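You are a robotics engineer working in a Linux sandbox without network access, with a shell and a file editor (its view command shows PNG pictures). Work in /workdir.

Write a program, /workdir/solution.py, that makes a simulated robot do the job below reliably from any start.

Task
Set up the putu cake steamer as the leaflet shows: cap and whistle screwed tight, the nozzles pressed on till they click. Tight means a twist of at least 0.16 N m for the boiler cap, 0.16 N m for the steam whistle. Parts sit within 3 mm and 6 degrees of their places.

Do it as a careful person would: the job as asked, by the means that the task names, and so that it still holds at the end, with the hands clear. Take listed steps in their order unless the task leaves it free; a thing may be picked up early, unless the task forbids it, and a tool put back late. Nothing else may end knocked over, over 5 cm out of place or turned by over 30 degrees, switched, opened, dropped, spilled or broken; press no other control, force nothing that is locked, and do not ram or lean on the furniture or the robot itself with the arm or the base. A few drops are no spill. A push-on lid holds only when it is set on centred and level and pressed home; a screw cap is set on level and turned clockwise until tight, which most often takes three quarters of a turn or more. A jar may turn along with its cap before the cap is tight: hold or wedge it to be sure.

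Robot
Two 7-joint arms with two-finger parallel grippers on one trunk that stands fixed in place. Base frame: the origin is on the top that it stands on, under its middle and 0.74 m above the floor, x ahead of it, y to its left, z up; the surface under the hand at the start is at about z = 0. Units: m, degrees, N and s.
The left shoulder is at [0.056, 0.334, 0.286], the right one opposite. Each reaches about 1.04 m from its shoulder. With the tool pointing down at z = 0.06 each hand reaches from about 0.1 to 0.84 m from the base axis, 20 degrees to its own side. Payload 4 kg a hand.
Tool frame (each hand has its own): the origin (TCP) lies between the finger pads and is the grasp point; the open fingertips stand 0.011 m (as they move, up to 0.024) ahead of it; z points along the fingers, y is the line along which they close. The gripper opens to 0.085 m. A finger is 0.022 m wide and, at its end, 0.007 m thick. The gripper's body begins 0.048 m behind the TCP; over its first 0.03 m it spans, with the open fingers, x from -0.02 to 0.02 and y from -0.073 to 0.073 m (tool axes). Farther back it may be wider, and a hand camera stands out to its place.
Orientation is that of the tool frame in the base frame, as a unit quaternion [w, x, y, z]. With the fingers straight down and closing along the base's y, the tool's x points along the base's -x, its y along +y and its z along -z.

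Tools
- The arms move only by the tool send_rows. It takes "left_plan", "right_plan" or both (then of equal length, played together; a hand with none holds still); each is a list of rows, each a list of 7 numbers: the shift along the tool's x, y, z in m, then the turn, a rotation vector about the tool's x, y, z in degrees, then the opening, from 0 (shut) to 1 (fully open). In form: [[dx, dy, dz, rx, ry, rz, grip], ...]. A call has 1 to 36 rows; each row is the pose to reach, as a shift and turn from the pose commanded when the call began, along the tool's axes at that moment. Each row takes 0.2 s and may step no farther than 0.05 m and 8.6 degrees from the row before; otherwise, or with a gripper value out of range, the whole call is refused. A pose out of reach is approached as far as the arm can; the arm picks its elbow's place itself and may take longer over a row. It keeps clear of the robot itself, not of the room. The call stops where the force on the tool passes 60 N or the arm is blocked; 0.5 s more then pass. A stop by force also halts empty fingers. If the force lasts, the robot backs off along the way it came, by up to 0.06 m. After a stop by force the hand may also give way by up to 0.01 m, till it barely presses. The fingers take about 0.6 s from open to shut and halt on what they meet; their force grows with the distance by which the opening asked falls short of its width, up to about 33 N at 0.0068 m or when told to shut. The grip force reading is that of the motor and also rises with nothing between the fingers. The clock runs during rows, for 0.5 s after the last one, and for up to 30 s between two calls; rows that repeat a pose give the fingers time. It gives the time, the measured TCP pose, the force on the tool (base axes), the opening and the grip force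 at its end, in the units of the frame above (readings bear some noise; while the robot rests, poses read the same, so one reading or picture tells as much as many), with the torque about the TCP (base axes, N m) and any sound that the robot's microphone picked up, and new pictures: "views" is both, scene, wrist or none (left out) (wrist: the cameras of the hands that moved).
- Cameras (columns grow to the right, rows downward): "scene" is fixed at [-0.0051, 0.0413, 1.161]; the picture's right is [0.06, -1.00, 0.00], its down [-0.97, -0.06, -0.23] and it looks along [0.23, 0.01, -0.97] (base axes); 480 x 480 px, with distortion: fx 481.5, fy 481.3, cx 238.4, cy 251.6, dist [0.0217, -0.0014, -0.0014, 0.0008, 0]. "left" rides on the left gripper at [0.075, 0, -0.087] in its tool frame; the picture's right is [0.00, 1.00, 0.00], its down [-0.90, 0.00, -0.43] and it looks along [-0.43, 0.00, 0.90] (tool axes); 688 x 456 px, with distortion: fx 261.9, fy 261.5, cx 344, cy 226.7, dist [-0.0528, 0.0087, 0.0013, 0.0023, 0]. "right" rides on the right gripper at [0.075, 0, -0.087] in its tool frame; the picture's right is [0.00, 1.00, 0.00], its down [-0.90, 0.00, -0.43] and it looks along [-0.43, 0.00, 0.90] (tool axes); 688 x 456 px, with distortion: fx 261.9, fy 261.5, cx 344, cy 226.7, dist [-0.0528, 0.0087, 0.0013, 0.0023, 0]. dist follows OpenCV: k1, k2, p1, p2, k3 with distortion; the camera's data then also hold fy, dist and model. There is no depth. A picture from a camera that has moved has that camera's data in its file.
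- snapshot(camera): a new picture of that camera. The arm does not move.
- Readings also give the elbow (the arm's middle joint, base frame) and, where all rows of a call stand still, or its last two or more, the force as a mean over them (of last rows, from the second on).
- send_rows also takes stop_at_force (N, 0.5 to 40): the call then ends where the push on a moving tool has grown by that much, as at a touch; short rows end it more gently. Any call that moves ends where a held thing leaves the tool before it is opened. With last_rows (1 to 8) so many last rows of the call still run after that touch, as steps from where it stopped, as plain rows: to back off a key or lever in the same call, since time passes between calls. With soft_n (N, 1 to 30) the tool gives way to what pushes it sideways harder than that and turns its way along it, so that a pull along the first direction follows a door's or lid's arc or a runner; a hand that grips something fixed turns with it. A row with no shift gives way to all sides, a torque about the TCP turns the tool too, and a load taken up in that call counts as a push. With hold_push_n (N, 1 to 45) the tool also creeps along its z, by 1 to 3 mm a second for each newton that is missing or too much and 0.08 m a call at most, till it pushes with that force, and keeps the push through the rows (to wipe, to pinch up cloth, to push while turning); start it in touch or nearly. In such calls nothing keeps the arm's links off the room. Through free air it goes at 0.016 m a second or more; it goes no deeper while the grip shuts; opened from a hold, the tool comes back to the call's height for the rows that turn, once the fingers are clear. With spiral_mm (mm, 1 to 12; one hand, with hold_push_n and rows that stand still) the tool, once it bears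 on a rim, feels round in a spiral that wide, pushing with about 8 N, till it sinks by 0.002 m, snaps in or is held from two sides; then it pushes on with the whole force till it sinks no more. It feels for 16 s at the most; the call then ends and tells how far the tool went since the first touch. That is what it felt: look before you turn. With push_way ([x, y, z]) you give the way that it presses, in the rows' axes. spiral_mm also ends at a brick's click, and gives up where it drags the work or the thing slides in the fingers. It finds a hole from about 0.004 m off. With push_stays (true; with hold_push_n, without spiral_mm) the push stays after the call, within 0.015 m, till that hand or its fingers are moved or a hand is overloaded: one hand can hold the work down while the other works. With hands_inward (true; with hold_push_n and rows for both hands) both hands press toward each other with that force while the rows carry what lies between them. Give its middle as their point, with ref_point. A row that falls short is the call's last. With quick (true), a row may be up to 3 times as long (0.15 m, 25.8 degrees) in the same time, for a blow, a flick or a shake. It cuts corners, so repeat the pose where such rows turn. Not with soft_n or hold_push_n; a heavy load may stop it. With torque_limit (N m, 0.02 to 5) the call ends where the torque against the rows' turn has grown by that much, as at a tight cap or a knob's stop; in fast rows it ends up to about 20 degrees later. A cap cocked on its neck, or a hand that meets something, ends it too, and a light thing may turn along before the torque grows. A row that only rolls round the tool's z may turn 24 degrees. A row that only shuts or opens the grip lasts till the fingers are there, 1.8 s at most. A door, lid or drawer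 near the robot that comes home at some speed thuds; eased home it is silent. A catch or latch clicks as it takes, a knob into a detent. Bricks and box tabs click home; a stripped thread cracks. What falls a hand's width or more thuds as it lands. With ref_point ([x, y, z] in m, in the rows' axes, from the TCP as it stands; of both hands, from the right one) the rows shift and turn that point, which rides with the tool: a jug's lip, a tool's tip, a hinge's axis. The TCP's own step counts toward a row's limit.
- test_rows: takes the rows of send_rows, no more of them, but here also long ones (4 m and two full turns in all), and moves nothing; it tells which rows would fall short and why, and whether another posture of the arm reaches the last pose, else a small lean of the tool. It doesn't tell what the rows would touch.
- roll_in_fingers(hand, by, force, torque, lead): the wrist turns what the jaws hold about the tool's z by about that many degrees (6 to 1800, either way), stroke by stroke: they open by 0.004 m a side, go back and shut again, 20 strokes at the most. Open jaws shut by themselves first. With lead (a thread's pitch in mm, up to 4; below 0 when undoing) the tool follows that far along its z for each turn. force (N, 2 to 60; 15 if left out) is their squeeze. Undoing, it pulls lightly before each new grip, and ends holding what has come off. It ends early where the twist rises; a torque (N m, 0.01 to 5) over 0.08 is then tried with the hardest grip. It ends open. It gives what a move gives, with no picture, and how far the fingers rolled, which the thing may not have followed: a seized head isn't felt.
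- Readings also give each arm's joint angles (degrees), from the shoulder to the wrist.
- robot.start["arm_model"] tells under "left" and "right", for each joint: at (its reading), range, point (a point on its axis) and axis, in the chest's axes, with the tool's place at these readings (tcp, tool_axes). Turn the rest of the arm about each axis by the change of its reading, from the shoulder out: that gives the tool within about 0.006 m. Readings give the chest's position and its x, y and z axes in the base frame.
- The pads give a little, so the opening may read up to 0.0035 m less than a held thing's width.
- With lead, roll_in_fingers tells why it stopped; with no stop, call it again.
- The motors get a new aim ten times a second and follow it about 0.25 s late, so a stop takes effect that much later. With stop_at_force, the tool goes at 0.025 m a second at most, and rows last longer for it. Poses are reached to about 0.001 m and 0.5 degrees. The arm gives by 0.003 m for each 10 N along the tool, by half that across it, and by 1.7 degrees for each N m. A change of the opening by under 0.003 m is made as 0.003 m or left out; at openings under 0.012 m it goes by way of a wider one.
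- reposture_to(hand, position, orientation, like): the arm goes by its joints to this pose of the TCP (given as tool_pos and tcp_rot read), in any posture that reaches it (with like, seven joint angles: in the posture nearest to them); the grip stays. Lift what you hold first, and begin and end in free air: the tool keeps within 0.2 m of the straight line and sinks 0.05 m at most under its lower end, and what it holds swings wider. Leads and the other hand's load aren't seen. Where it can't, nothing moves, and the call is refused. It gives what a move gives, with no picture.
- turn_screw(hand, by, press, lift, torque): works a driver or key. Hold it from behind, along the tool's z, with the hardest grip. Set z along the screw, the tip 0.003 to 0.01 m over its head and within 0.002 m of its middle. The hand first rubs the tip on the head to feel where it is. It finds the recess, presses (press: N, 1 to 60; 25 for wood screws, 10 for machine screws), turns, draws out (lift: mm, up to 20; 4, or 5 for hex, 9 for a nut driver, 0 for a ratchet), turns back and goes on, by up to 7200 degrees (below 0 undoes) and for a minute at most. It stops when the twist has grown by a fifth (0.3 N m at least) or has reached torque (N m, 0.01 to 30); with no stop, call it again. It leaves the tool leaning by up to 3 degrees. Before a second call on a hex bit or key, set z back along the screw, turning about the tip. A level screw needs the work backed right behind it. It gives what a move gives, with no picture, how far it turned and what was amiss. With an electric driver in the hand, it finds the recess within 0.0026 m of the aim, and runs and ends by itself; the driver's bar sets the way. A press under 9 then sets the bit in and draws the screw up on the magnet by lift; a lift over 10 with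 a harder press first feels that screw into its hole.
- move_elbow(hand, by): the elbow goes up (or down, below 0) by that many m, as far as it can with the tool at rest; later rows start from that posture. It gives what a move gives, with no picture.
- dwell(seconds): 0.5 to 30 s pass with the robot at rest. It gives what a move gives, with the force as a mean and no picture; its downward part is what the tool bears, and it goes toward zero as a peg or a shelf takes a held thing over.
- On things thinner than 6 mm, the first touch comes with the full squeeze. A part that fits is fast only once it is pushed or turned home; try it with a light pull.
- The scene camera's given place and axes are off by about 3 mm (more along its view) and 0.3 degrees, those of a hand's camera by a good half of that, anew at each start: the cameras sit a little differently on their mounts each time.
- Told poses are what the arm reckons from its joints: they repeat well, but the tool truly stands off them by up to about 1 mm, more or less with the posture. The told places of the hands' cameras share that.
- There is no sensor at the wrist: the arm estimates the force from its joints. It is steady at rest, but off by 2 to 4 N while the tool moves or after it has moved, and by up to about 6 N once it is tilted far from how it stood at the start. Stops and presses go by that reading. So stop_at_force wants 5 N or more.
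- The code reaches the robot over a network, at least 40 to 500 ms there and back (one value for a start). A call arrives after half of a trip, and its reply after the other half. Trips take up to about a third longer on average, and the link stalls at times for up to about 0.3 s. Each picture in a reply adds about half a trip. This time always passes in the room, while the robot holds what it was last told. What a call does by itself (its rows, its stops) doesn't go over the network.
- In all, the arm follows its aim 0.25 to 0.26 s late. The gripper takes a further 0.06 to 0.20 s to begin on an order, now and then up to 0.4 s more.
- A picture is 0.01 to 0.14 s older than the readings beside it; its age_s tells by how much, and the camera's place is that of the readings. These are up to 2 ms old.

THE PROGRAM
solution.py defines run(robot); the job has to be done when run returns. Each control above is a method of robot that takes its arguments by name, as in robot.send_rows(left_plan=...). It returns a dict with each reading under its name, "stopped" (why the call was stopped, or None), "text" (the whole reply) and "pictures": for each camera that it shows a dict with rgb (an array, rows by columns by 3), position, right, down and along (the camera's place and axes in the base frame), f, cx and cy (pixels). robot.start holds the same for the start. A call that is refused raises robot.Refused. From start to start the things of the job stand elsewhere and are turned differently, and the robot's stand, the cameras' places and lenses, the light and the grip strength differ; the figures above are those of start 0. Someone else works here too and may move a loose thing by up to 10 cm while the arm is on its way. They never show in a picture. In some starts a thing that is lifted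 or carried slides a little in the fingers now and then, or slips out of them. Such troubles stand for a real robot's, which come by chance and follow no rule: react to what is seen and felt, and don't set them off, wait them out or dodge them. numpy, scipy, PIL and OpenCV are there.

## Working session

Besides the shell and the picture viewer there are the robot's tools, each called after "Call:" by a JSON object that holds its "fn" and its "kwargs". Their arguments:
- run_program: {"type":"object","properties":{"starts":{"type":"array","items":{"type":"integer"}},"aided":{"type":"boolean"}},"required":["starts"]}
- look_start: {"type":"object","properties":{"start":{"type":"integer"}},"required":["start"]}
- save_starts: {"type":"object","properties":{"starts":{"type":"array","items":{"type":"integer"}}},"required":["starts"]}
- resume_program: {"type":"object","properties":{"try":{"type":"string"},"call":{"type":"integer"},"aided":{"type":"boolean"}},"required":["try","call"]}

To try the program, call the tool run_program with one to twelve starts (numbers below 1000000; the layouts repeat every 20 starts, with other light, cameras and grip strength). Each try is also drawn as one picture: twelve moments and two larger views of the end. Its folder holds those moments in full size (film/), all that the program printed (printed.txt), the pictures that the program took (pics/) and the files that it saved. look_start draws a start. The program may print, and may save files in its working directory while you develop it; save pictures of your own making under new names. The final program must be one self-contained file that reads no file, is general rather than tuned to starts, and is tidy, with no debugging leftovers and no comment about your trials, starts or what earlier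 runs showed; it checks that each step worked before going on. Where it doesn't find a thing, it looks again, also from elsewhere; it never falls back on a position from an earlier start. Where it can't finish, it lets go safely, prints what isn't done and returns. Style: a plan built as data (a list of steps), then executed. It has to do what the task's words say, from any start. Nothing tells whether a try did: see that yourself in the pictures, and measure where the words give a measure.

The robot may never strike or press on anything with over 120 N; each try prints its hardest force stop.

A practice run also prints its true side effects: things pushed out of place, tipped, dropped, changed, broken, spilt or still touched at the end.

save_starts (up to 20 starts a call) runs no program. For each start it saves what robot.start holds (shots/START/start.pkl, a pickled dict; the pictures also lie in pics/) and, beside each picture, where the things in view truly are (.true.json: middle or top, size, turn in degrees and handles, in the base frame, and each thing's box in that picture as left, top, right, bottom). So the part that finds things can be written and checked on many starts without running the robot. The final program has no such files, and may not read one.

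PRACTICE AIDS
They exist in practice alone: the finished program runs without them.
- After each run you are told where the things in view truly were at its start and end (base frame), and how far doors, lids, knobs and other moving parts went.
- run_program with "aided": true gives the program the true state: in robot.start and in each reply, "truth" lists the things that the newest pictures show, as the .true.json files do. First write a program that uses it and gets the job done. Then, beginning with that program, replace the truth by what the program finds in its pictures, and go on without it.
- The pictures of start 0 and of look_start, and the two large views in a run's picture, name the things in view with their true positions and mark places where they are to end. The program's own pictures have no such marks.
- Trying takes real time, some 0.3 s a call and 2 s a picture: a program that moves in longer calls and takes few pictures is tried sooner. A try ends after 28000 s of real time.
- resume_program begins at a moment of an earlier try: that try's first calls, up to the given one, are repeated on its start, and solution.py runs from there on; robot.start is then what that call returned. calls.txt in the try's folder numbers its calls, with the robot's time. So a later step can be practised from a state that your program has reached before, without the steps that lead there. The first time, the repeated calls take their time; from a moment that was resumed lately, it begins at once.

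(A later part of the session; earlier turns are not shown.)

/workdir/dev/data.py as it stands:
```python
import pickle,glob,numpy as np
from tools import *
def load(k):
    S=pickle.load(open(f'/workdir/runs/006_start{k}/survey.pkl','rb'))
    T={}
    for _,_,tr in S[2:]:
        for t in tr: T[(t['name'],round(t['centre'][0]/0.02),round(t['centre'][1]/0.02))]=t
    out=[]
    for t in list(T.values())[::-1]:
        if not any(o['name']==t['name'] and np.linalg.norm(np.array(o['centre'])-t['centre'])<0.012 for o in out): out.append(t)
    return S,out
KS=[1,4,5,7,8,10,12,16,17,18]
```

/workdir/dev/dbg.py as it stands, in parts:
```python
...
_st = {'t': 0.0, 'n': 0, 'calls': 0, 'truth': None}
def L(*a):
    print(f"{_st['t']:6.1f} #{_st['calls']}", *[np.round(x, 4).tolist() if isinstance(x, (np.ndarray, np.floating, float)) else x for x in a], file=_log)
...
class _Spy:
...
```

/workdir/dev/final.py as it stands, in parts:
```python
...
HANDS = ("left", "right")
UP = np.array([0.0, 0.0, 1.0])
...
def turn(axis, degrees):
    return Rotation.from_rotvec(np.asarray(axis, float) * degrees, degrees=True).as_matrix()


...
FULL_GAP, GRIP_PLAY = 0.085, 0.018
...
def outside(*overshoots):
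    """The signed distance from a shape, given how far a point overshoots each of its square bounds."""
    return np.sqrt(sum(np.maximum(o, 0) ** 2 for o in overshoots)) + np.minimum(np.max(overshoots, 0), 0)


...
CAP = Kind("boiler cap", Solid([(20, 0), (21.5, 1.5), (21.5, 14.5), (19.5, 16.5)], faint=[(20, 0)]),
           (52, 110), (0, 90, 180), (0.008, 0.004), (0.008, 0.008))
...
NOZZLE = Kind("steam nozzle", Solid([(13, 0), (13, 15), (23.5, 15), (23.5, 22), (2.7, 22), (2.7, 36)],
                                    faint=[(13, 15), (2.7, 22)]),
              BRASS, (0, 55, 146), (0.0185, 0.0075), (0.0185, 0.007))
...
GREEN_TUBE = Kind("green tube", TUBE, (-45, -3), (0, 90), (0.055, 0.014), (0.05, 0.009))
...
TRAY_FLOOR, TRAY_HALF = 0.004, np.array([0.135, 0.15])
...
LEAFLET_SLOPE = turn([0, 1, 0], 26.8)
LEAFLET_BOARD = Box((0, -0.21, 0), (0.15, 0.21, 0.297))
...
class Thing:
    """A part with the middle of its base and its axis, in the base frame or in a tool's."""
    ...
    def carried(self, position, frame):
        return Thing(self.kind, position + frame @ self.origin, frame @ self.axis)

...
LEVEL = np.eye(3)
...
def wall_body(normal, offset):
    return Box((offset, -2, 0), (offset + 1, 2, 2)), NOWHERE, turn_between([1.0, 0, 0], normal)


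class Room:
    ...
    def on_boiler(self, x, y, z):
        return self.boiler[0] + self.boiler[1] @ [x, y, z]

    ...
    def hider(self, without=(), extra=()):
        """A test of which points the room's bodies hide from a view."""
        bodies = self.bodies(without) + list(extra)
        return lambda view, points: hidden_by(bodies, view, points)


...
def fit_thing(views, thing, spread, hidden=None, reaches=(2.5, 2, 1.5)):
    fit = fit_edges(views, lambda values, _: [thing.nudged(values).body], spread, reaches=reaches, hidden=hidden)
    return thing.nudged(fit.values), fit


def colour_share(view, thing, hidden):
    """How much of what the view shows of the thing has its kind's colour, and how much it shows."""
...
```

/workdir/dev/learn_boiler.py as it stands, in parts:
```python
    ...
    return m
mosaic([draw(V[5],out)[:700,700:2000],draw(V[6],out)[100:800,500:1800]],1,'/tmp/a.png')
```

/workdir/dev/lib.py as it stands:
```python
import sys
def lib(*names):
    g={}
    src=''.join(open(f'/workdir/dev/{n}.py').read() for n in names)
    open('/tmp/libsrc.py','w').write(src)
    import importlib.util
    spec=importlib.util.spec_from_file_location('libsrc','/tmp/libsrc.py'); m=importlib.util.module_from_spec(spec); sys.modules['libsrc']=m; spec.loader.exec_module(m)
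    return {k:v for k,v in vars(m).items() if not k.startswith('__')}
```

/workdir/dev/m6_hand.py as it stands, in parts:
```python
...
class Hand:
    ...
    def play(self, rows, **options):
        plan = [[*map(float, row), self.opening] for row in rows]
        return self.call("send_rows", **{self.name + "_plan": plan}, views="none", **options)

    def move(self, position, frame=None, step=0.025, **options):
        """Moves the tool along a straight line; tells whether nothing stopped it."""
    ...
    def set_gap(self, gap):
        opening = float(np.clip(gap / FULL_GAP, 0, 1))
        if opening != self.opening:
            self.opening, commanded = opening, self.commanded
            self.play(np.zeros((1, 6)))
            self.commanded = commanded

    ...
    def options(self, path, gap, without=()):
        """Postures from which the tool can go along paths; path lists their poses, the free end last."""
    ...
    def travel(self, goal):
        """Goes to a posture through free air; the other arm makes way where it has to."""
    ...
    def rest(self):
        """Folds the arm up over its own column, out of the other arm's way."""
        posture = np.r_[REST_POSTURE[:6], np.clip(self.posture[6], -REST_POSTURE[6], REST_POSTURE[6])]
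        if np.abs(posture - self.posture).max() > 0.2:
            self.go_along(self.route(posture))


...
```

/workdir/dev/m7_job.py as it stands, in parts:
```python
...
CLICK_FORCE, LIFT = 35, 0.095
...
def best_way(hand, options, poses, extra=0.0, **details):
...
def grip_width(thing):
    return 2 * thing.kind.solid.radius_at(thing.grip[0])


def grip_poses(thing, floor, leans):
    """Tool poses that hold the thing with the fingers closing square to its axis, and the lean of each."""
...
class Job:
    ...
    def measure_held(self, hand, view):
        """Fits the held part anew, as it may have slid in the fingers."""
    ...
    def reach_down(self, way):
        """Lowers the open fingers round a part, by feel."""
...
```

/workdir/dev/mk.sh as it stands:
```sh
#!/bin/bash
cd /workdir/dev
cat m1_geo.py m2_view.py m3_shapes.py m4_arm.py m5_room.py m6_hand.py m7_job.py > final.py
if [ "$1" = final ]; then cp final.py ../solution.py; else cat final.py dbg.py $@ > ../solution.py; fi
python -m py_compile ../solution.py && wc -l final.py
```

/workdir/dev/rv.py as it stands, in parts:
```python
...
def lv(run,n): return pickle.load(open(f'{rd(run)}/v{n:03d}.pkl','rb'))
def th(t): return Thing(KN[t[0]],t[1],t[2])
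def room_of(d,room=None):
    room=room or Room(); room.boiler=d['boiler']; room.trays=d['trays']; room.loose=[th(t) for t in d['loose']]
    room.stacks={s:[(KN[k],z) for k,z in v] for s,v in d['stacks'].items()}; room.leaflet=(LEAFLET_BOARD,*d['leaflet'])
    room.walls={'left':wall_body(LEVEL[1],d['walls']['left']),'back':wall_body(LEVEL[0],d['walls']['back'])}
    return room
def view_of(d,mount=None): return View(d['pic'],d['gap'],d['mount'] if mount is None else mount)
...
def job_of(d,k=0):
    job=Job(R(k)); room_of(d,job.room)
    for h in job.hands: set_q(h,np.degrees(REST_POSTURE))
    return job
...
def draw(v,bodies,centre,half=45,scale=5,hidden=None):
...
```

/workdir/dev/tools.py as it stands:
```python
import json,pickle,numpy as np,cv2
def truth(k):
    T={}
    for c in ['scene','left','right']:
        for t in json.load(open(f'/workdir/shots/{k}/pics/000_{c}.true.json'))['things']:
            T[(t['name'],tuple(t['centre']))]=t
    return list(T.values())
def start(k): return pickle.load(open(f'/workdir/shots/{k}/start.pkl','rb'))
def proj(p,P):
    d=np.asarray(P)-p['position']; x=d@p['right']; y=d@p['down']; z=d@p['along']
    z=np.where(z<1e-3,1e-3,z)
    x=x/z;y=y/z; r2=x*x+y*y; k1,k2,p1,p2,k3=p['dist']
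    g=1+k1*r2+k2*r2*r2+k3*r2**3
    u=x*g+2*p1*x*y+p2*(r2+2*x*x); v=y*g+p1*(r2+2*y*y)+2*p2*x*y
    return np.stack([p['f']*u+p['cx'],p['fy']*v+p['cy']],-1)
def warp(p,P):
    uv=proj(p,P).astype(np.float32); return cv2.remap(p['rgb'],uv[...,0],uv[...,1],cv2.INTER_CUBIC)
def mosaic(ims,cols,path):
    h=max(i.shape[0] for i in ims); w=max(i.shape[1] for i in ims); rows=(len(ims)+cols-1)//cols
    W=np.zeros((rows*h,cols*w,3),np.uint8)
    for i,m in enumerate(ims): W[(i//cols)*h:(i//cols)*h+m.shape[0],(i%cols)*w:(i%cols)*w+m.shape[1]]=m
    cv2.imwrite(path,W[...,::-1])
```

View /workdir/runs/016_start1/film.png

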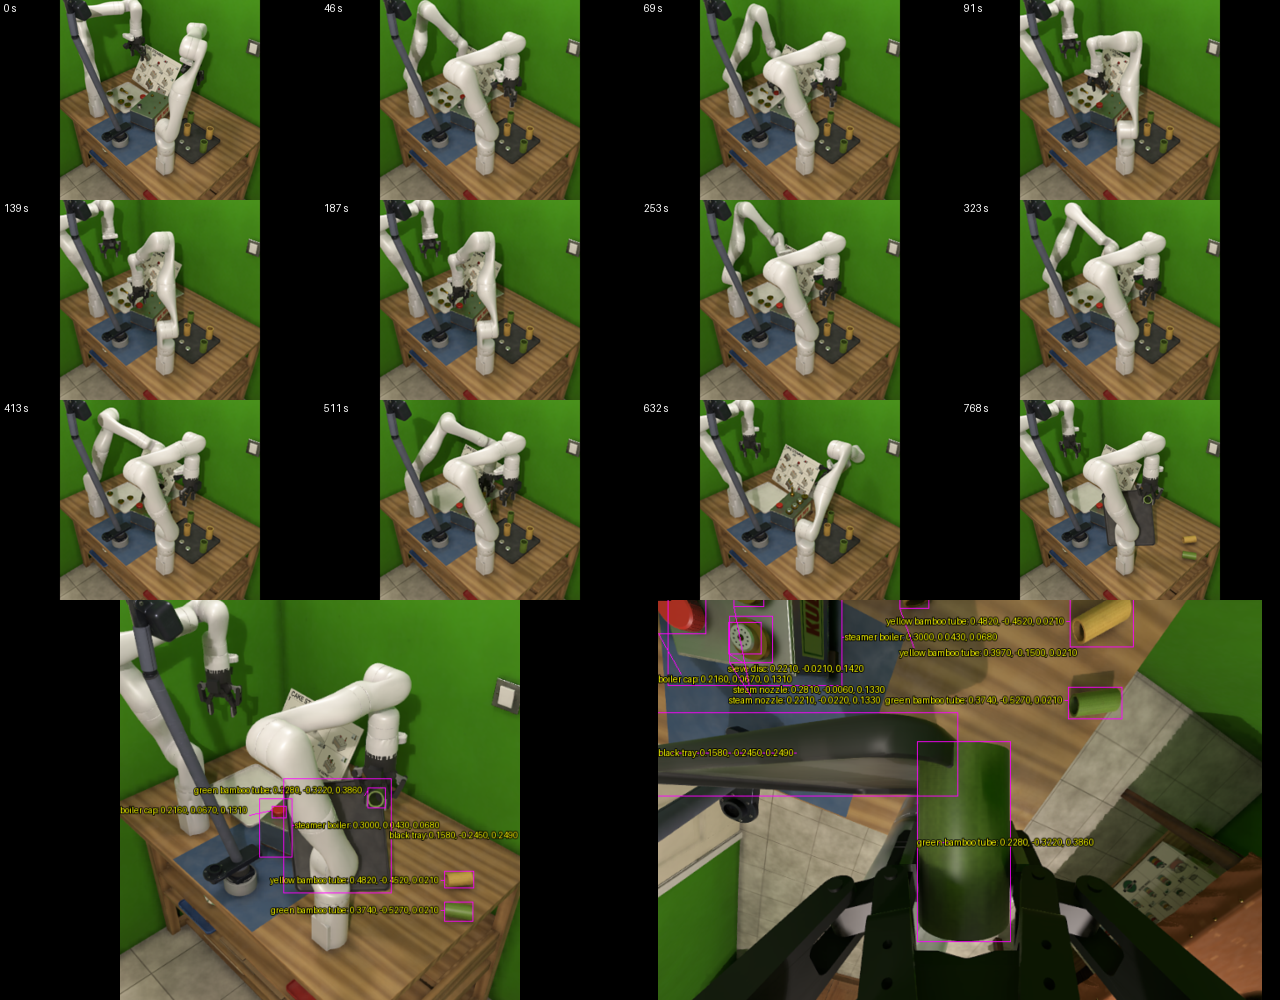

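```bash
cd /workdir/dev; cat > /tmp/a.py <<'E'
import sys; sys.path.insert(0,'/workdir/dev')
from rv import *
from data import load,KS
RAD={'tube':.021,'cap':.0215,'nozzle':.013,'disc':.015,'whistle':.03}
for k in range(20):
    T=truth(k)+truth(k+20)+(load(k)[1] if k in KS else []); U=[]
    for t in T:
        if not any(u['name']==t['name'] and np.linalg.norm(np.subtract(u['centre'],t['centre']))<0.015 for u in U): U.append(t)
    trays=[t for t in U if 'tray' in t['name']]; out=[]
    for t in U:
        r=[v for n,v in RAD.items() if n in t['name']]
        if not r: continue
        for tr in trays:
            p=(np.subtract(t['centre'],tr['centre'])@turn(UP,tr['yaw']+90))[:2]; d=outside(*(np.abs(p)-TRAY_HALF))+0.003
            if abs(d)<r[0]+0.002: out.append(f"{t['name'].split()[-1]} d={d*1000:.0f} z={t['foot_top_z'][0]*1000:.0f} tilt={t['tilt']} at{t['centre'][:2]}")
    print(k,len(trays),len(U)-len(trays),out)
d=lv('016_start2',8); v=view_of(d); room=room_of(d); t=Thing(CAP,room.on_boiler(-0.075,0.045,0.128),UP); hid=room.hider(['neck'])
print(colour_share(v,t,hid),fit_thing([v],t,(0.002, 0.002, 0.0015, 3, 3, 1),hid)[1])
mosaic([d['pic']['rgb'],draw(v,[t.body],t.middle,56,4)],2,'/tmp/a.png')
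E
python /tmp/a.py
```

```text
0 1 16 []
1 2 16 ['tube d=2 z=5 tilt=0 at[0.449, -0.169]']
2 1 16 []
3 1 16 ['cap d=-21 z=4 tilt=0 at[0.409, 0.431]', 'whistle d=-21 z=-2 tilt=97 at[0.401, 0.179]']
4 1 16 ['whistle d=-28 z=-2 tilt=97 at[0.419, 0.319]']
5 2 16 ['tube d=-22 z=4 tilt=0 at[0.413, -0.095]', 'nozzle d=2 z=5 tilt=0 at[0.227, 0.25]']
6 0 16 []
7 2 16 ['tube d=-21 z=4 tilt=0 at[0.376, -0.159]', 'whistle d=-20 z=-2 tilt=97 at[0.252, 0.482]', 'nozzle d=-14 z=4 tilt=0 at[0.193, 0.221]']
8 2 16 []
9 0 16 []
10 2 16 []
11 0 16 []
12 2 16 ['whistle d=-23 z=-2 tilt=97 at[0.424, 0.369]']
13 1 16 []
14 2 15 ['disc d=-16 z=4 tilt=0 at[0.431, -0.438]']
15 2 15 ['nozzle d=-13 z=4 tilt=0 at[0.434, 0.293]']
16 1 16 ['whistle d=-26 z=-5 tilt=97 at[0.421, 0.082]']
17 1 16 ['cap d=-22 z=4 tilt=0 at[0.306, 0.365]']
18 2 16 ['whistle d=-22 z=-2 tilt=97 at[0.329, 0.415]']
19 1 15 []
(0.2102414071559906, 1.0) Fit(values=array([ 0.   , -0.   , -0.001, -0.924, -0.238, -0.   ]), support=0.5182205078233646, count=136)
```

View /tmp/a.png

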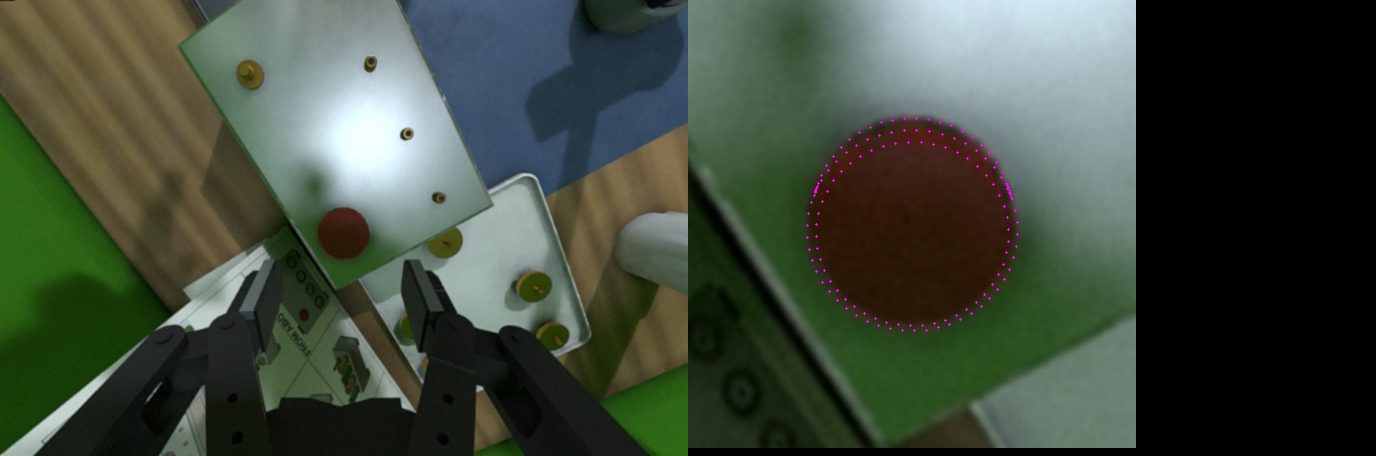

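```bash
cd /workdir/dev; cat > ex7.py <<'E'

def _exp(robot):
    job = Job(robot); room = job.room
    k = 1 if any('boiler' in t['name'] and abs(t['centre'][0]-0.3)<0.002 and abs(t['centre'][1]-0.043)<0.002 for t in robot.start['truth']) else 5
    T = robot.start['truth']; b = [t for t in T if t['name']=='steamer boiler'][0]
    room.boiler = (np.array(b['centre'])*[1,1,0], turn(UP, b['yaw'])); room.walls['left'] = wall_body(LEVEL[1], 0.64); room.leaflet=(LEAFLET_BOARD, np.array([0.488,0.3,0]), LEAFLET_SLOPE)
    if k == 1: thing, hand, yaw = Thing(GREEN_TUBE, np.array([0.449,-0.169,0.005]), UP), job.hands[1], 0
    else: thing, hand, yaw = Thing(NOZZLE, np.array([0.227,0.25,0.005]), UP), job.hands[0], 0
    def tr(tag):
        r = robot.snapshot(camera='scene'); r2 = robot.snapshot(camera=hand.name); TT = r['truth'] + r2['truth']
        L('TRUTH', tag, [(t['name'][:5], t['centre'], t['tilt'], t['yaw']) for t in TT if ('tray' in t['name'] and t['centre'][1]*thing.origin[1]>0) or np.linalg.norm(np.array(t['centre'][:2])-thing.origin[:2])<0.03][:3])
    hand.other.rest()
    P, F, _ = grip_poses(thing, 0.005, [0])
    w = best_way(hand, hand.options([(P+UP*r, F) for r in (0, LIFT)], grip_width(thing)+GRIP_PLAY), (P, F), thing=thing)
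    hand.set_gap(grip_width(thing)+GRIP_PLAY); hand.travel(w.posture); tr('above')
    t = [t for t in _st['truth'] if 'tray' in t['name']]
    ty = min(t, key=lambda t: abs(t['centre'][1]-thing.origin[1])); fr = turn(UP, ty['yaw']+90); p = (thing.origin-ty['centre'])@fr
    along = fr[:, 1] if abs(abs(p[0])-0.132) < abs(abs(p[1])-0.147) else fr[:, 0]
    L('tray', p, along)
    score = np.abs(F[:, :, 1] @ along) if k == 1 else np.abs(F[:, :, 0] @ along)
    keep = score > 0.985
    P, F = P[keep], F[keep]
    w = best_way(hand, hand.options([(P+UP*r, F) for r in (0, LIFT)], grip_width(thing)+GRIP_PLAY), (P, F), thing=thing)
    hand.travel(w.posture); job.reach_down(w); hand.set_gap(0); tr('gripped')
    p0 = hand.commanded[0]
    for z in (0.004, 0.008, 0.014, 0.02):
        hand.move(p0+UP*z, step=0.002); tr(f'lift {z}')
    hand.move(p0, step=0.002); tr('down')
    across = np.cross(along, UP); f0 = hand.frame
    for a in (14, -14, 0):
        fr = turn(across, a) @ f0
        rv = Rotation.from_matrix(hand.frame.T @ fr).as_rotvec(degrees=True)
        rows = np.c_[np.zeros((14, 3)), np.outer(np.arange(1, 15)/14, rv)]
        hand.play(rows, hold_push_n=20, push_way=(-UP@hand.frame).tolist(), ref_point=((np.r_[thing.origin[:2], 0.008]-hand.position)@hand.frame).tolist()); tr(f'rock {a}')
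    p0 = hand.position
    for z in (0.01, 0.025):
        hand.move(p0+UP*z, step=0.002); tr(f'lift {z}')
def run(robot):
    try: _exp(_Spy(robot))
    except Exception: L(_tb.format_exc())
E
./mk.sh ex7.py
```

```text
1646 final.py
```

Call:
{"fn": "run_program", "kwargs": {"starts": [1,5], "aided": true}}

```text
start 1: the program ran to its end; ended at 43 s after 41 calls; force stops 0; side effects: putu tube2 is still touched; picture: runs/017_start1/film.png
truly, at the start (base frame, m): steamer boiler middle [0.3, 0.043, 0.068], turned 15.0 degrees; sieve disc middle [0.24, -0.171, 0.01], turned 180.0 degrees; green bamboo tube middle [0.307, -0.392, 0.042], turned -20.0 degrees; sieve disc middle [0.267, -0.261, 0.01], turned -94.0 degrees; yellow bamboo tube middle [0.421, -0.346, 0.042], turned 98.0 degrees; sieve disc middle [0.125, -0.265, 0.006], turned -148.0 degrees; green bamboo tube middle [0.449, -0.169, 0.043], turned 90.0 degrees; sieve disc middle [0.252, -0.323, 0.01], turned 175.0 degrees; yellow bamboo tube middle [0.345, -0.232, 0.042], turned -142.0 degrees; boiler cap middle [0.4, 0.252, 0.012], turned -36.0 degrees; steam whistle middle [0.341, 0.398, 0.016], turned -80.0 degrees; steam nozzle middle [0.24, 0.44, 0.022], turned 180.0 degrees; steam nozzle middle [0.317, 0.297, 0.022], turned 166.0 degrees; steam nozzle middle [0.24, 0.306, 0.022], turned 180.0 degrees; steam nozzle middle [0.25, 0.241, 0.022], turned 174.0 degrees; black tray middle [0.315, -0.27, 0.007], turned -90.0 degrees
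truly, at the end (base frame, m): steamer boiler middle [0.3, 0.043, 0.068], turned 15.0 degrees; sieve disc middle [0.257, -0.177, 0.015], turned -178.0 degrees; green bamboo tube middle [0.326, -0.392, 0.055], turned -18.0 degrees; sieve disc middle [0.286, -0.264, 0.019], turned -92.0 degrees; yellow bamboo tube middle [0.435, -0.342, 0.064], turned 100.0 degrees; sieve disc middle [0.125, -0.265, 0.006], turned -148.0 degrees; green bamboo tube middle [0.456, -0.163, 0.064], turned 93.0 degrees; sieve disc middle [0.272, -0.327, 0.018], turned 179.0 degrees; yellow bamboo tube middle [0.358, -0.231, 0.056], turned -140.0 degrees; boiler cap middle [0.4, 0.252, 0.012], turned -36.0 degrees; steam whistle middle [0.341, 0.398, 0.016], turned -80.0 degrees; steam nozzle middle [0.24, 0.44, 0.022], turned 180.0 degrees; steam nozzle middle [0.317, 0.297, 0.022], turned 166.0 degrees; steam nozzle middle [0.24, 0.306, 0.022], turned 180.0 degrees; steam nozzle middle [0.25, 0.241, 0.022], turned 174.0 degrees; black tray middle [0.331, -0.272, 0.02], turned -87.0 degrees

start 5: the program ran to its end; ended at 4 s after 2 calls; force stops 0; side effects: none; picture: runs/017_start5/film.png
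truly, at the start (base frame, m): steamer boiler middle [0.264, 0.088, 0.068], turned -180.0 degrees; sieve disc middle [0.132, -0.126, 0.006], turned 101.0 degrees; green bamboo tube middle [0.339, -0.18, 0.042], turned 154.0 degrees; sieve disc middle [0.129, -0.221, 0.006], turned 125.0 degrees; yellow bamboo tube middle [0.413, -0.095, 0.042], turned 9.0 degrees; sieve disc middle [0.24, -0.253, 0.01], turned -180.0 degrees; green bamboo tube middle [0.413, -0.172, 0.042], turned -25.0 degrees; sieve disc middle [0.279, -0.32, 0.01], turned 131.0 degrees; yellow bamboo tube middle [0.42, -0.305, 0.042], turned -114.0 degrees; boiler cap middle [0.426, 0.432, 0.012], turned 58.0 degrees; steam whistle middle [0.364, 0.507, 0.019], turned -92.0 degrees; steam nozzle middle [0.244, 0.464, 0.022], turned -66.0 degrees; steam nozzle middle [0.359, 0.274, 0.022], turned -2.0 degrees; steam nozzle middle [0.227, 0.25, 0.023], turned -92.0 degrees; steam nozzle middle [0.332, 0.351, 0.022], turned -150.0 degrees; steamer leaflet middle [0.583, 0.376, 0.133], turned -91.0 degrees
truly, at the end (base frame, m): steamer boiler middle [0.264, 0.088, 0.068], turned -180.0 degrees; sieve disc middle [0.132, -0.126, 0.006], turned 101.0 degrees; green bamboo tube middle [0.339, -0.18, 0.042], turned 154.0 degrees; sieve disc middle [0.129, -0.221, 0.006], turned 125.0 degrees; yellow bamboo tube middle [0.413, -0.095, 0.042], turned 9.0 degrees; sieve disc middle [0.24, -0.253, 0.01], turned -180.0 degrees; green bamboo tube middle [0.413, -0.172, 0.042], turned -25.0 degrees; sieve disc middle [0.279, -0.32, 0.01], turned 131.0 degrees; yellow bamboo tube middle [0.42, -0.305, 0.042], turned -114.0 degrees; boiler cap middle [0.426, 0.432, 0.012], turned 58.0 degrees; steam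 whistle middle [0.364, 0.507, 0.019], turned -92.0 degrees; steam nozzle middle [0.244, 0.464, 0.022], turned -66.0 degrees; steam nozzle middle [0.359, 0.274, 0.022], turned -2.0 degrees; steam nozzle middle [0.227, 0.25, 0.023], turned -92.0 degrees; steam nozzle middle [0.332, 0.351, 0.022], turned -150.0 degrees; steamer leaflet middle [0.583, 0.376, 0.133], turned -91.0 degrees
```

```bash
cd /workdir/runs; for k in 1 5; do sed -n '/tray \[/,$p' 017_start$k/log.txt | sed 's/ q \[[^]]*\]//; s/the force on the tool changed.*//' | cut -c1-220; done
```

```text
   6.0 #5 tray [0.134, 0.101, -0.002] [0.0, 1.0, 0.0]
   8.6 #6     repo r  [0.4489, -0.1693, 0.1629] F [-0.5, -1.0, 0.1] g 0.06 
   9.6 #7     send r  [0.4491, -0.169, 0.1629] F [-0.8, -1.5, 0.3] g 0.06 
  14.2 #8     send r {'stop_at_force': 8} [0.4486, -0.1693, 0.0676] F [-0.4, -1.1, 0.2] g 0.06 
  15.9 #9     send r  [0.4487, -0.1693, 0.0679] F [-0.4, -0.9, 0.3] g 0.0414 
  15.9 #11 TRUTH gripped [('green', [0.449, -0.169, 0.043], 0, 90.0), ('black', [0.315, -0.27, 0.007], 0, -90.0), ('green', [0.449, -0.169, 0.043], 0, 90.0)]
  17.5 #12     send r  [0.4489, -0.1687, 0.0715] F [-1.3, 0.1, -3.4] g 0.0414 
  17.5 #14 TRUTH lift 0.004 [('green', [0.449, -0.169, 0.046], 0, 90.0), ('black', [0.315, -0.27, 0.009], 1, -90.0), ('green', [0.449, -0.169, 0.046], 0, 90.0)]
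  19.1 #15     send r  [0.4487, -0.1689, 0.0749] F [-0.6, -1.7, -2.6] g 0.0414 
  19.1 #17 TRUTH lift 0.008 [('green', [0.449, -0.169, 0.049], 1, 90.0), ('black', [0.316, -0.27, 0.011], 1, -90.0), ('green', [0.449, -0.169, 0.049], 1, 90.0)]
  20.9 #18     send r  [0.4489, -0.1691, 0.0821] F [-0.7, -0.6, -2.9] g 0.0414 
  20.9 #20 TRUTH lift 0.014 [('green', [0.449, -0.169, 0.056], 2, 90.0), ('black', [0.317, -0.269, 0.014], 3, -90.0), ('green', [0.449, -0.169, 0.056], 2, 90.0)]
  22.8 #21     send r  [0.4491, -0.1688, 0.0882] F [-0.6, -2.1, -3.0] g 0.0414 
  22.8 #23 TRUTH lift 0.02 [('green', [0.449, -0.168, 0.063], 4, 90.0), ('black', [0.318, -0.269, 0.017], 4, -90.0), ('green', [0.449, -0.168, 0.063], 4, 90.0)]
  26.0 #24     send r  [0.4489, -0.1691, 0.068] F [0.8, -0.4, -2.1] g 0.0414 
  26.0 #26 TRUTH down [('green', [0.449, -0.169, 0.043], 0, 90.0), ('black', [0.315, -0.27, 0.007], 0, -90.0), ('green', [0.449, -0.169, 0.043], 0, 90.0)]
  29.6 #27     send r {'hold_push_n': 20} [0.4526, -0.1798, 0.0566] F [0.4, 2.6, 13.1] g 0.0502 
  29.6 #29 TRUTH rock 14 [('green', [0.452, -0.179, 0.042], 2, 89.0), ('black', [0.316, -0.276, 0.007], 0, -91.0), ('green', [0.452, -0.179, 0.042], 2, 89.0)]
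  33.4 #30     send r {'hold_push_n': 20} [0.4533, -0.1619, 0.0408] F [0.2, -4.3, 17.6] g 0.0543 
  33.4 #32 TRUTH rock -14 [('green', [0.453, -0.161, 0.042], 1, 92.0), ('black', [0.323, -0.266, 0.007], 0, -88.0), ('green', [0.454, -0.161, 0.042], 1, 92.0)]
  37.0 #33     send r {'hold_push_n': 20} [0.4533, -0.1625, 0.0448] F [-0.1, 4.9, 18.2] g 0.0433 
  37.0 #35 TRUTH rock 0 [('green', [0.454, -0.162, 0.042], 0, 92.0), ('black', [0.323, -0.267, 0.007], 0, -88.0), ('green', [0.454, -0.162, 0.042], 0, 92.0)]
  39.2 #36     send r  [0.4504, -0.1678, 0.0451] F [1.1, 0.9, 2.2] g 0.0426 
  39.2 #38 TRUTH lift 0.01 [('green', [0.451, -0.168, 0.042], 1, 91.0), ('black', [0.319, -0.271, 0.007], 0, -89.0), ('green', [0.451, -0.168, 0.042], 1, 91.0)]
  42.9 #39     send r  [0.4533, -0.1628, 0.0685] F [-0.3, -1.5, -5.3] g 0.0414 
  42.9 #41 TRUTH lift 0.025 [('green', [0.456, -0.163, 0.064], 4, 93.0), ('black', [0.331, -0.272, 0.02], 5, -87.0), ('green', [0.456, -0.163, 0.064], 4, 93.0)]
```

```bash
cd /workdir/dev; sed -n '/DONE steam whistle/,/DONE steam nozzle on the stub 2/p' ../runs/016_start0/log.txt | tail -32 | grep -v "examine\|look " | sed 's/ q \[[^]]*\]//; s/stopped in row//' | cut -c1-260 | tail -24; grep -h "held \|check ok" ../runs/016_start[01]/log.txt | awk '{$1="";$2=""; print}' | sed 's/o=.*TRUE/TRUE/; s/cpu.*//; s/yaw.*//' | cut -c1-110 | head -58
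```

```text
 513.8 #147     send l  [0.314, -0.0428, 0.232] F [0.1, 1.5, -1.2] g 0.0652 
 516.6 #148     repo l  [0.3634, 0.1197, 0.2834] F [1.6, -1.4, 1.0] g 0.0652 
 518.9 #149     repo l  [0.2417, 0.3038, 0.1307] F [1.9, 0.7, -1.7] g 0.0652 
 518.9 #150 way left cost 1.8 yaw 165 lean -28 [0.2404, 0.3053, 0.0354]  steam nozzle o=[239.3, 305.3, 1.8] a=[-0.003, 0.019, 1.0] TRUE err=[-0.8, -0.4, -2.2] tilt=0 yaw=-180.0 cpu 0.5
 522.1 #151     send l  [0.2406, 0.305, 0.1307] F [1.6, 1.8, 1.7] g 0.0652 
 527.2 #152     send l {'stop_at_force': 8} [0.2402, 0.3052, 0.0356] F [-1.1, 1.5, 3.7] g 0.0652 
 529.2 #153     send l  [0.2401, 0.3051, 0.0357] F [-1.4, 1.7, 3.8] g 0.0464 
 531.1 #154     send l  [0.2405, 0.305, 0.1306] F [1.2, 0.6, 0.8] g 0.0464 
 531.1 #154 took steam nozzle o=[15.1, -0.0, 30.3] a=[-0.475, -0.0, -0.88]
 531.1 #154 way left cost 1.4 yaw 105 lean -28 [0.3085, 0.0165, 0.1479]    cpu 0.0
 534.1 #155     repo l  [0.2899, 0.2282, 0.3112] F [-0.9, -0.2, -1.1] g 0.0464 
 536.5 #156     repo l  [0.3036, 0.033, 0.2356] F [-0.7, 0.8, 0.8] g 0.0464 
 536.5 #157 held steam nozzle o=[14.0, 0.1, 30.0] a=[-0.471, -0.004, -0.882] TRUE err=[-0.7, 0.6, -1.9] tilt=1 yaw=120.0 cpu 0.1
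 536.5 #157 boiler [263.0965, 44.6976, -0.939] 95.44 sup 0.57 388 TRUE err=[-0.9, -0.3, -0.9] tilt=0 yaw=96.0
 536.5 #157 aim offset [0.2372, -0.0421, 0.0]
 536.5 #157 way left cost 0.5 yaw 105 lean -28 [0.3082, 0.0161, 0.1471]    cpu 0.0
 538.5 #158     send l  [0.3078, 0.0161, 0.2355] F [0.6, 0.2, -0.7] g 0.0464 
 540.2 #159     send l  [0.3084, 0.0159, 0.1638] F [1.3, -0.9, 0.0] g 0.0464 
 545.9 #160     send l {'hold_push_n': 35, 'spiral_mm': 4} [0.3085, 0.017, 0.1392] F [0.4, -0.5, 3.5] g 0.0461 {'stopped': ' 3 (left hand): it sank and bears again, or is held from two sides; the commanded pose is now the measured one', 'the left tool went sin
 547.4 #161     send l  [0.3085, 0.0171, 0.1391] F [-0.3, -0.6, 2.6] g 0.0648 
 549.4 #162     send l  [0.3083, 0.0181, 0.2345] F [-0.1, -2.1, -0.1] g 0.0648 
 549.4 #163 boiler [262.9742, 44.4998, -0.9722] 95.45 sup 0.54 513 TRUE err=[-1.0, -0.5, -1.0] tilt=0 yaw=96.0
 549.4 #163 check ok [0.0497, 0.6393, -1.3676] 0.8 TRUE err=[-0.2, 0.3, -2.3] tilt=0 yaw=120.0
 549.4 #163 DONE steam nozzle on the stub 2
  held boiler cap TRUE err=[0.1, -0.6, -0.7] tilt=1 
  check ok [0.046, 0.0283, 0.4099] 1.9 TRUE err=[0.2, -1.1, 0.4] tilt=0 
  check ok [-0.3939, -0.1515, 0.5129] 2.1 TRUE err=[0.2, -0.8, 0.6] tilt=0 
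  check ok [-0.3336, -0.1618, 0.8864] 1.9 TRUE err=[-0.5, -0.3, 1.1] tilt=0 
  held steam whistle TRUE err=[-1.9, -2.7, -0.5] tilt=2 
  send l {'hold_push_n': 8, 'spiral_mm': 4} [0.2283, 0.1242, 0.1648] F [2.1, 3.2, -0.5] g 0.0157 q [-3, 37, 0,
  held steam whistle TRUE err=[-2.1, 0.7, -3.3] tilt=4 
  check ok [0.2805, -0.2903, 0.1369] 0.3 TRUE err=[-0.6, -0.5, -0.3] tilt=0 
  check ok [0.3844, -0.252, 0.398] 0.1 TRUE err=[-0.3, -0.6, -0.2] tilt=0 
  check ok [0.236, -0.2693, 0.228] 0.7 TRUE err=[-0.8, -0.7, -0.4] tilt=0 
  held steam nozzle TRUE err=[-0.7, -0.2, -2.1] tilt=0 
  send l {'hold_push_n': 35, 'spiral_mm': 4} [0.3136, -0.0427, 0.1366] F [0.9, 1.4, 1.9] g 0.0468 q [54, 30, -
  check ok [0.0297, 0.2511, -0.7358] 2.7 TRUE err=[0.2, -0.9, -1.7] tilt=0 
  held steam nozzle TRUE err=[-0.7, 0.6, -1.9] tilt=1 
  send l {'hold_push_n': 35, 'spiral_mm': 4} [0.3085, 0.017, 0.1392] F [0.4, -0.5, 3.5] g 0.0461 q [56, 43, -2
  check ok [0.0497, 0.6393, -1.3676] 0.8 TRUE err=[-0.2, 0.3, -2.3] tilt=0 
  held steam nozzle TRUE err=[-0.1, -0.5, -2.2] tilt=1 
  send l {'hold_push_n': 35, 'spiral_mm': 4} [0.3013, 0.0819, 0.1385] F [0.8, 0.2, -0.8] g 0.0468 q [46, 27, -
  check ok [0.0592, 0.2843, -0.9403] 1.4 TRUE err=[0.2, -0.5, -2.0] tilt=0 
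  held steam nozzle TRUE err=[-1.0, 0.6, -2.4] tilt=1 
  send l {'hold_push_n': 35, 'spiral_mm': 4} [0.2948, 0.1439, 0.143] F [1.8, -1.0, 0.7] g 0.0468 q [40, 22, -3
  check ok [-0.1512, 0.0804, -0.7988] 1.2 TRUE err=[0.2, -0.8, -2.1] tilt=0 
  held sieve disc TRUE err=[0.0, 0.6, 1.3] tilt=0 
  check ok [0.6195, 0.0677, 0.8891] 0.9 TRUE err=[0.4, -0.6, 0.2] tilt=0 
  held sieve disc TRUE err=[3.0, -3.4, -15.3] tilt=0 
  check ok [0.111, 0.0644, 0.6613] 0.3 TRUE err=[-0.1, 0.1, -0.1] tilt=0 
  held sieve disc TRUE err=[0.5, 0.0, 0.3] tilt=1 
  check ok [0.3133, -0.0928, 0.2753] 0.3 TRUE err=[-0.5, -0.8, -0.3] tilt=0 
  held sieve disc TRUE err=[0.5, -0.6, -0.9] tilt=1 
  check ok [0.389, 0.532, 0.9297] 1.3 TRUE err=[-0.1, 0.0, 0.9] tilt=0 
  held green tube TRUE err=[-0.1, -0.4, 0.7] tilt=0 
  check ok [0.3715, -0.674, -1.4232] 0.8 TRUE err=[-0.3, -1.4, -1.2] tilt=0 
  held green tube TRUE err=[0.3, -0.2, 0.2] tilt=1 
  check ok [0.557, -0.8056, -2.1294] 0.6 TRUE err=[-0.0, -1.7, -1.8] tilt=0 
  held yellow tube TRUE err=[0.3, -0.9, -0.6] tilt=1 
  check ok [0.322, -0.4858, -1.3252] 0.5 TRUE err=[0.7, -1.0, -1.1] tilt=0 
  held yellow tube TRUE err=[0.1, -0.0, -0.5] tilt=0 
  check ok [1.3084, -0.0192, -1.4617] 0.2 TRUE err=[0.4, -0.2, -1.0] tilt=0 
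  held boiler cap TRUE err=[-1.0, 0.3, -0.0] tilt=1 
  check ok [-0.0111, 0.0658, -0.1174] 2.6 TRUE err=[-0.4, 0.0, 0.2] tilt=0 
  check ok [-0.1815, 0.064, 0.2666] 2.6 TRUE err=[-1.1, -0.1, 0.6] tilt=0 
  check ok [-0.0362, 0.0095, 0.0587] 2.0 TRUE err=[-1.1, -0.3, 0.4] tilt=0 
  held steam whistle TRUE err=[0.9, 2.7, 2.0] tilt=1 
  check ok [-0.1393, -0.5676, -0.2384] 0.8 TRUE err=[0.8, 0.2, -0.6] tilt=0 
  check ok [0.0271, 0.3534, 0.4208] 0.5 TRUE err=[0.4, -0.3, 0.0] tilt=0 
  check ok [-0.018, -0.0768, 0.1102] 0.4 TRUE err=[0.5, 0.2, -0.3] tilt=0 
  held steam nozzle TRUE err=[-0.2, 0.1, -2.1] tilt=2 
  send l {'hold_push_n': 35, 'spiral_mm': 4} [0.2192, -0.0208, 0.1388] F [0.0, -1.3, -0.1] g 0.0467 q [58, 31,
  check ok [-0.2615, 0.3561, -1.5963] 1.1 TRUE err=[-0.3, 0.4, -2.3] tilt=0 
  held steam nozzle TRUE err=[-0.5, 0.6, -2.0] tilt=0 
  send l {'hold_push_n': 35, 'spiral_mm': 4} [0.2795, -0.0058, 0.1388] F [-0.9, -1.1, 1.0] g 0.046 q [50, 31, 
  check ok [-0.366, 0.1913, -1.4615] 1.1 TRUE err=[-0.4, 0.4, -2.4] tilt=0 
  held steam nozzle TRUE err=[-3.7, -0.1, -3.6] tilt=0 
  send l {'hold_push_n': 35, 'spiral_mm': 4} [0.3422, 0.0096, 0.1395] F [0.0, -1.2, 0.4] g 0.046 q [36, 42, -1
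  check ok [-0.7334, 0.1068, -1.341] 0.9 TRUE err=[-0.8, -0.3, -2.4] tilt=0 
  held steam nozzle TRUE err=[-0.3, 0.1, -1.2] tilt=1 
  send l {'hold_push_n': 35, 'spiral_mm': 4} [0.3996, 0.0254, 0.1391] F [-1.1, -0.4, 0.5] g 0.0467 q [36, 37, 
  check ok [-0.4836, -0.1055, -1.6963] 0.2 TRUE err=[-0.7, 0.5, -2.8] tilt=0 
```

```bash
cd /workdir/dev; cat > vh.py <<'E'
"""Show in-hand fits: vh.py run n [run n ...]"""
from rv import *
import sys
ims=[]
A=sys.argv[1:]
for run,n in zip(A[::2],A[1::2]):
    d=lv(run,int(n)); v=view_of(d); job=job_of(d); h=job.hands[HANDS.index(d['hand'])]; h.held=th(d['held']); before=h.held
    job.measure_held(h,v); c=lambda t:t.carried(v.tcp,v.tool)
    T=[t for t in d['truth'] or [] if before.kind.name.split()[-1] in t['name']]
    if T: t=min(T,key=lambda t:np.linalg.norm(t['centre']-c(before).middle)); print(run,n,'before err',(c(before).middle-t['centre'])@v.tool*1000,'after',(c(h.held).middle-t['centre'])@v.tool*1000,'tilt',t['tilt'],round(c(before).tilt),round(c(h.held).tilt))
    ims+=[draw(v,[c(x).body],c(before).middle,100,2) for x in (before,h.held)]
mosaic(ims,4,'/tmp/a.png')
E
grep -B1 "held steam whistle\|err=\[3.0, -3.4\|err=\[-3.7, -0.1" ../runs/016_start[01]/log.txt | grep look | cut -c1-70
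```

```text
../runs/016_start0/log.txt- 261.4 #68 look 12 left
../runs/016_start0/log.txt- 301.1 #87 look 16 left
../runs/016_start0/log.txt- 674.7 #221 look 38 right
../runs/016_start1/log.txt- 243.7 #74 look 14 left
../runs/016_start1/log.txt- 473.7 #154 look 26 left
```

```bash
cd /workdir/dev; python vh.py 016_start0 12 016_start1 14 016_start0 16 016_start1 26
```

```text
016_start0 12 before err [-0.867  0.043 -0.919] after [-1.042  0.02   3.167] tilt 2 0 3
016_start1 14 before err [ 1.038 -0.005 -3.714] after [ 0.611  0.098 -3.443] tilt 1 0 1
016_start0 16 before err [-5.221  0.559  6.516] after [-2.101  0.443  3.293] tilt 4 0 4
016_start1 26 before err [1.676 0.067 2.125] after [-1.563  0.138  4.907] tilt 0 0 1
```

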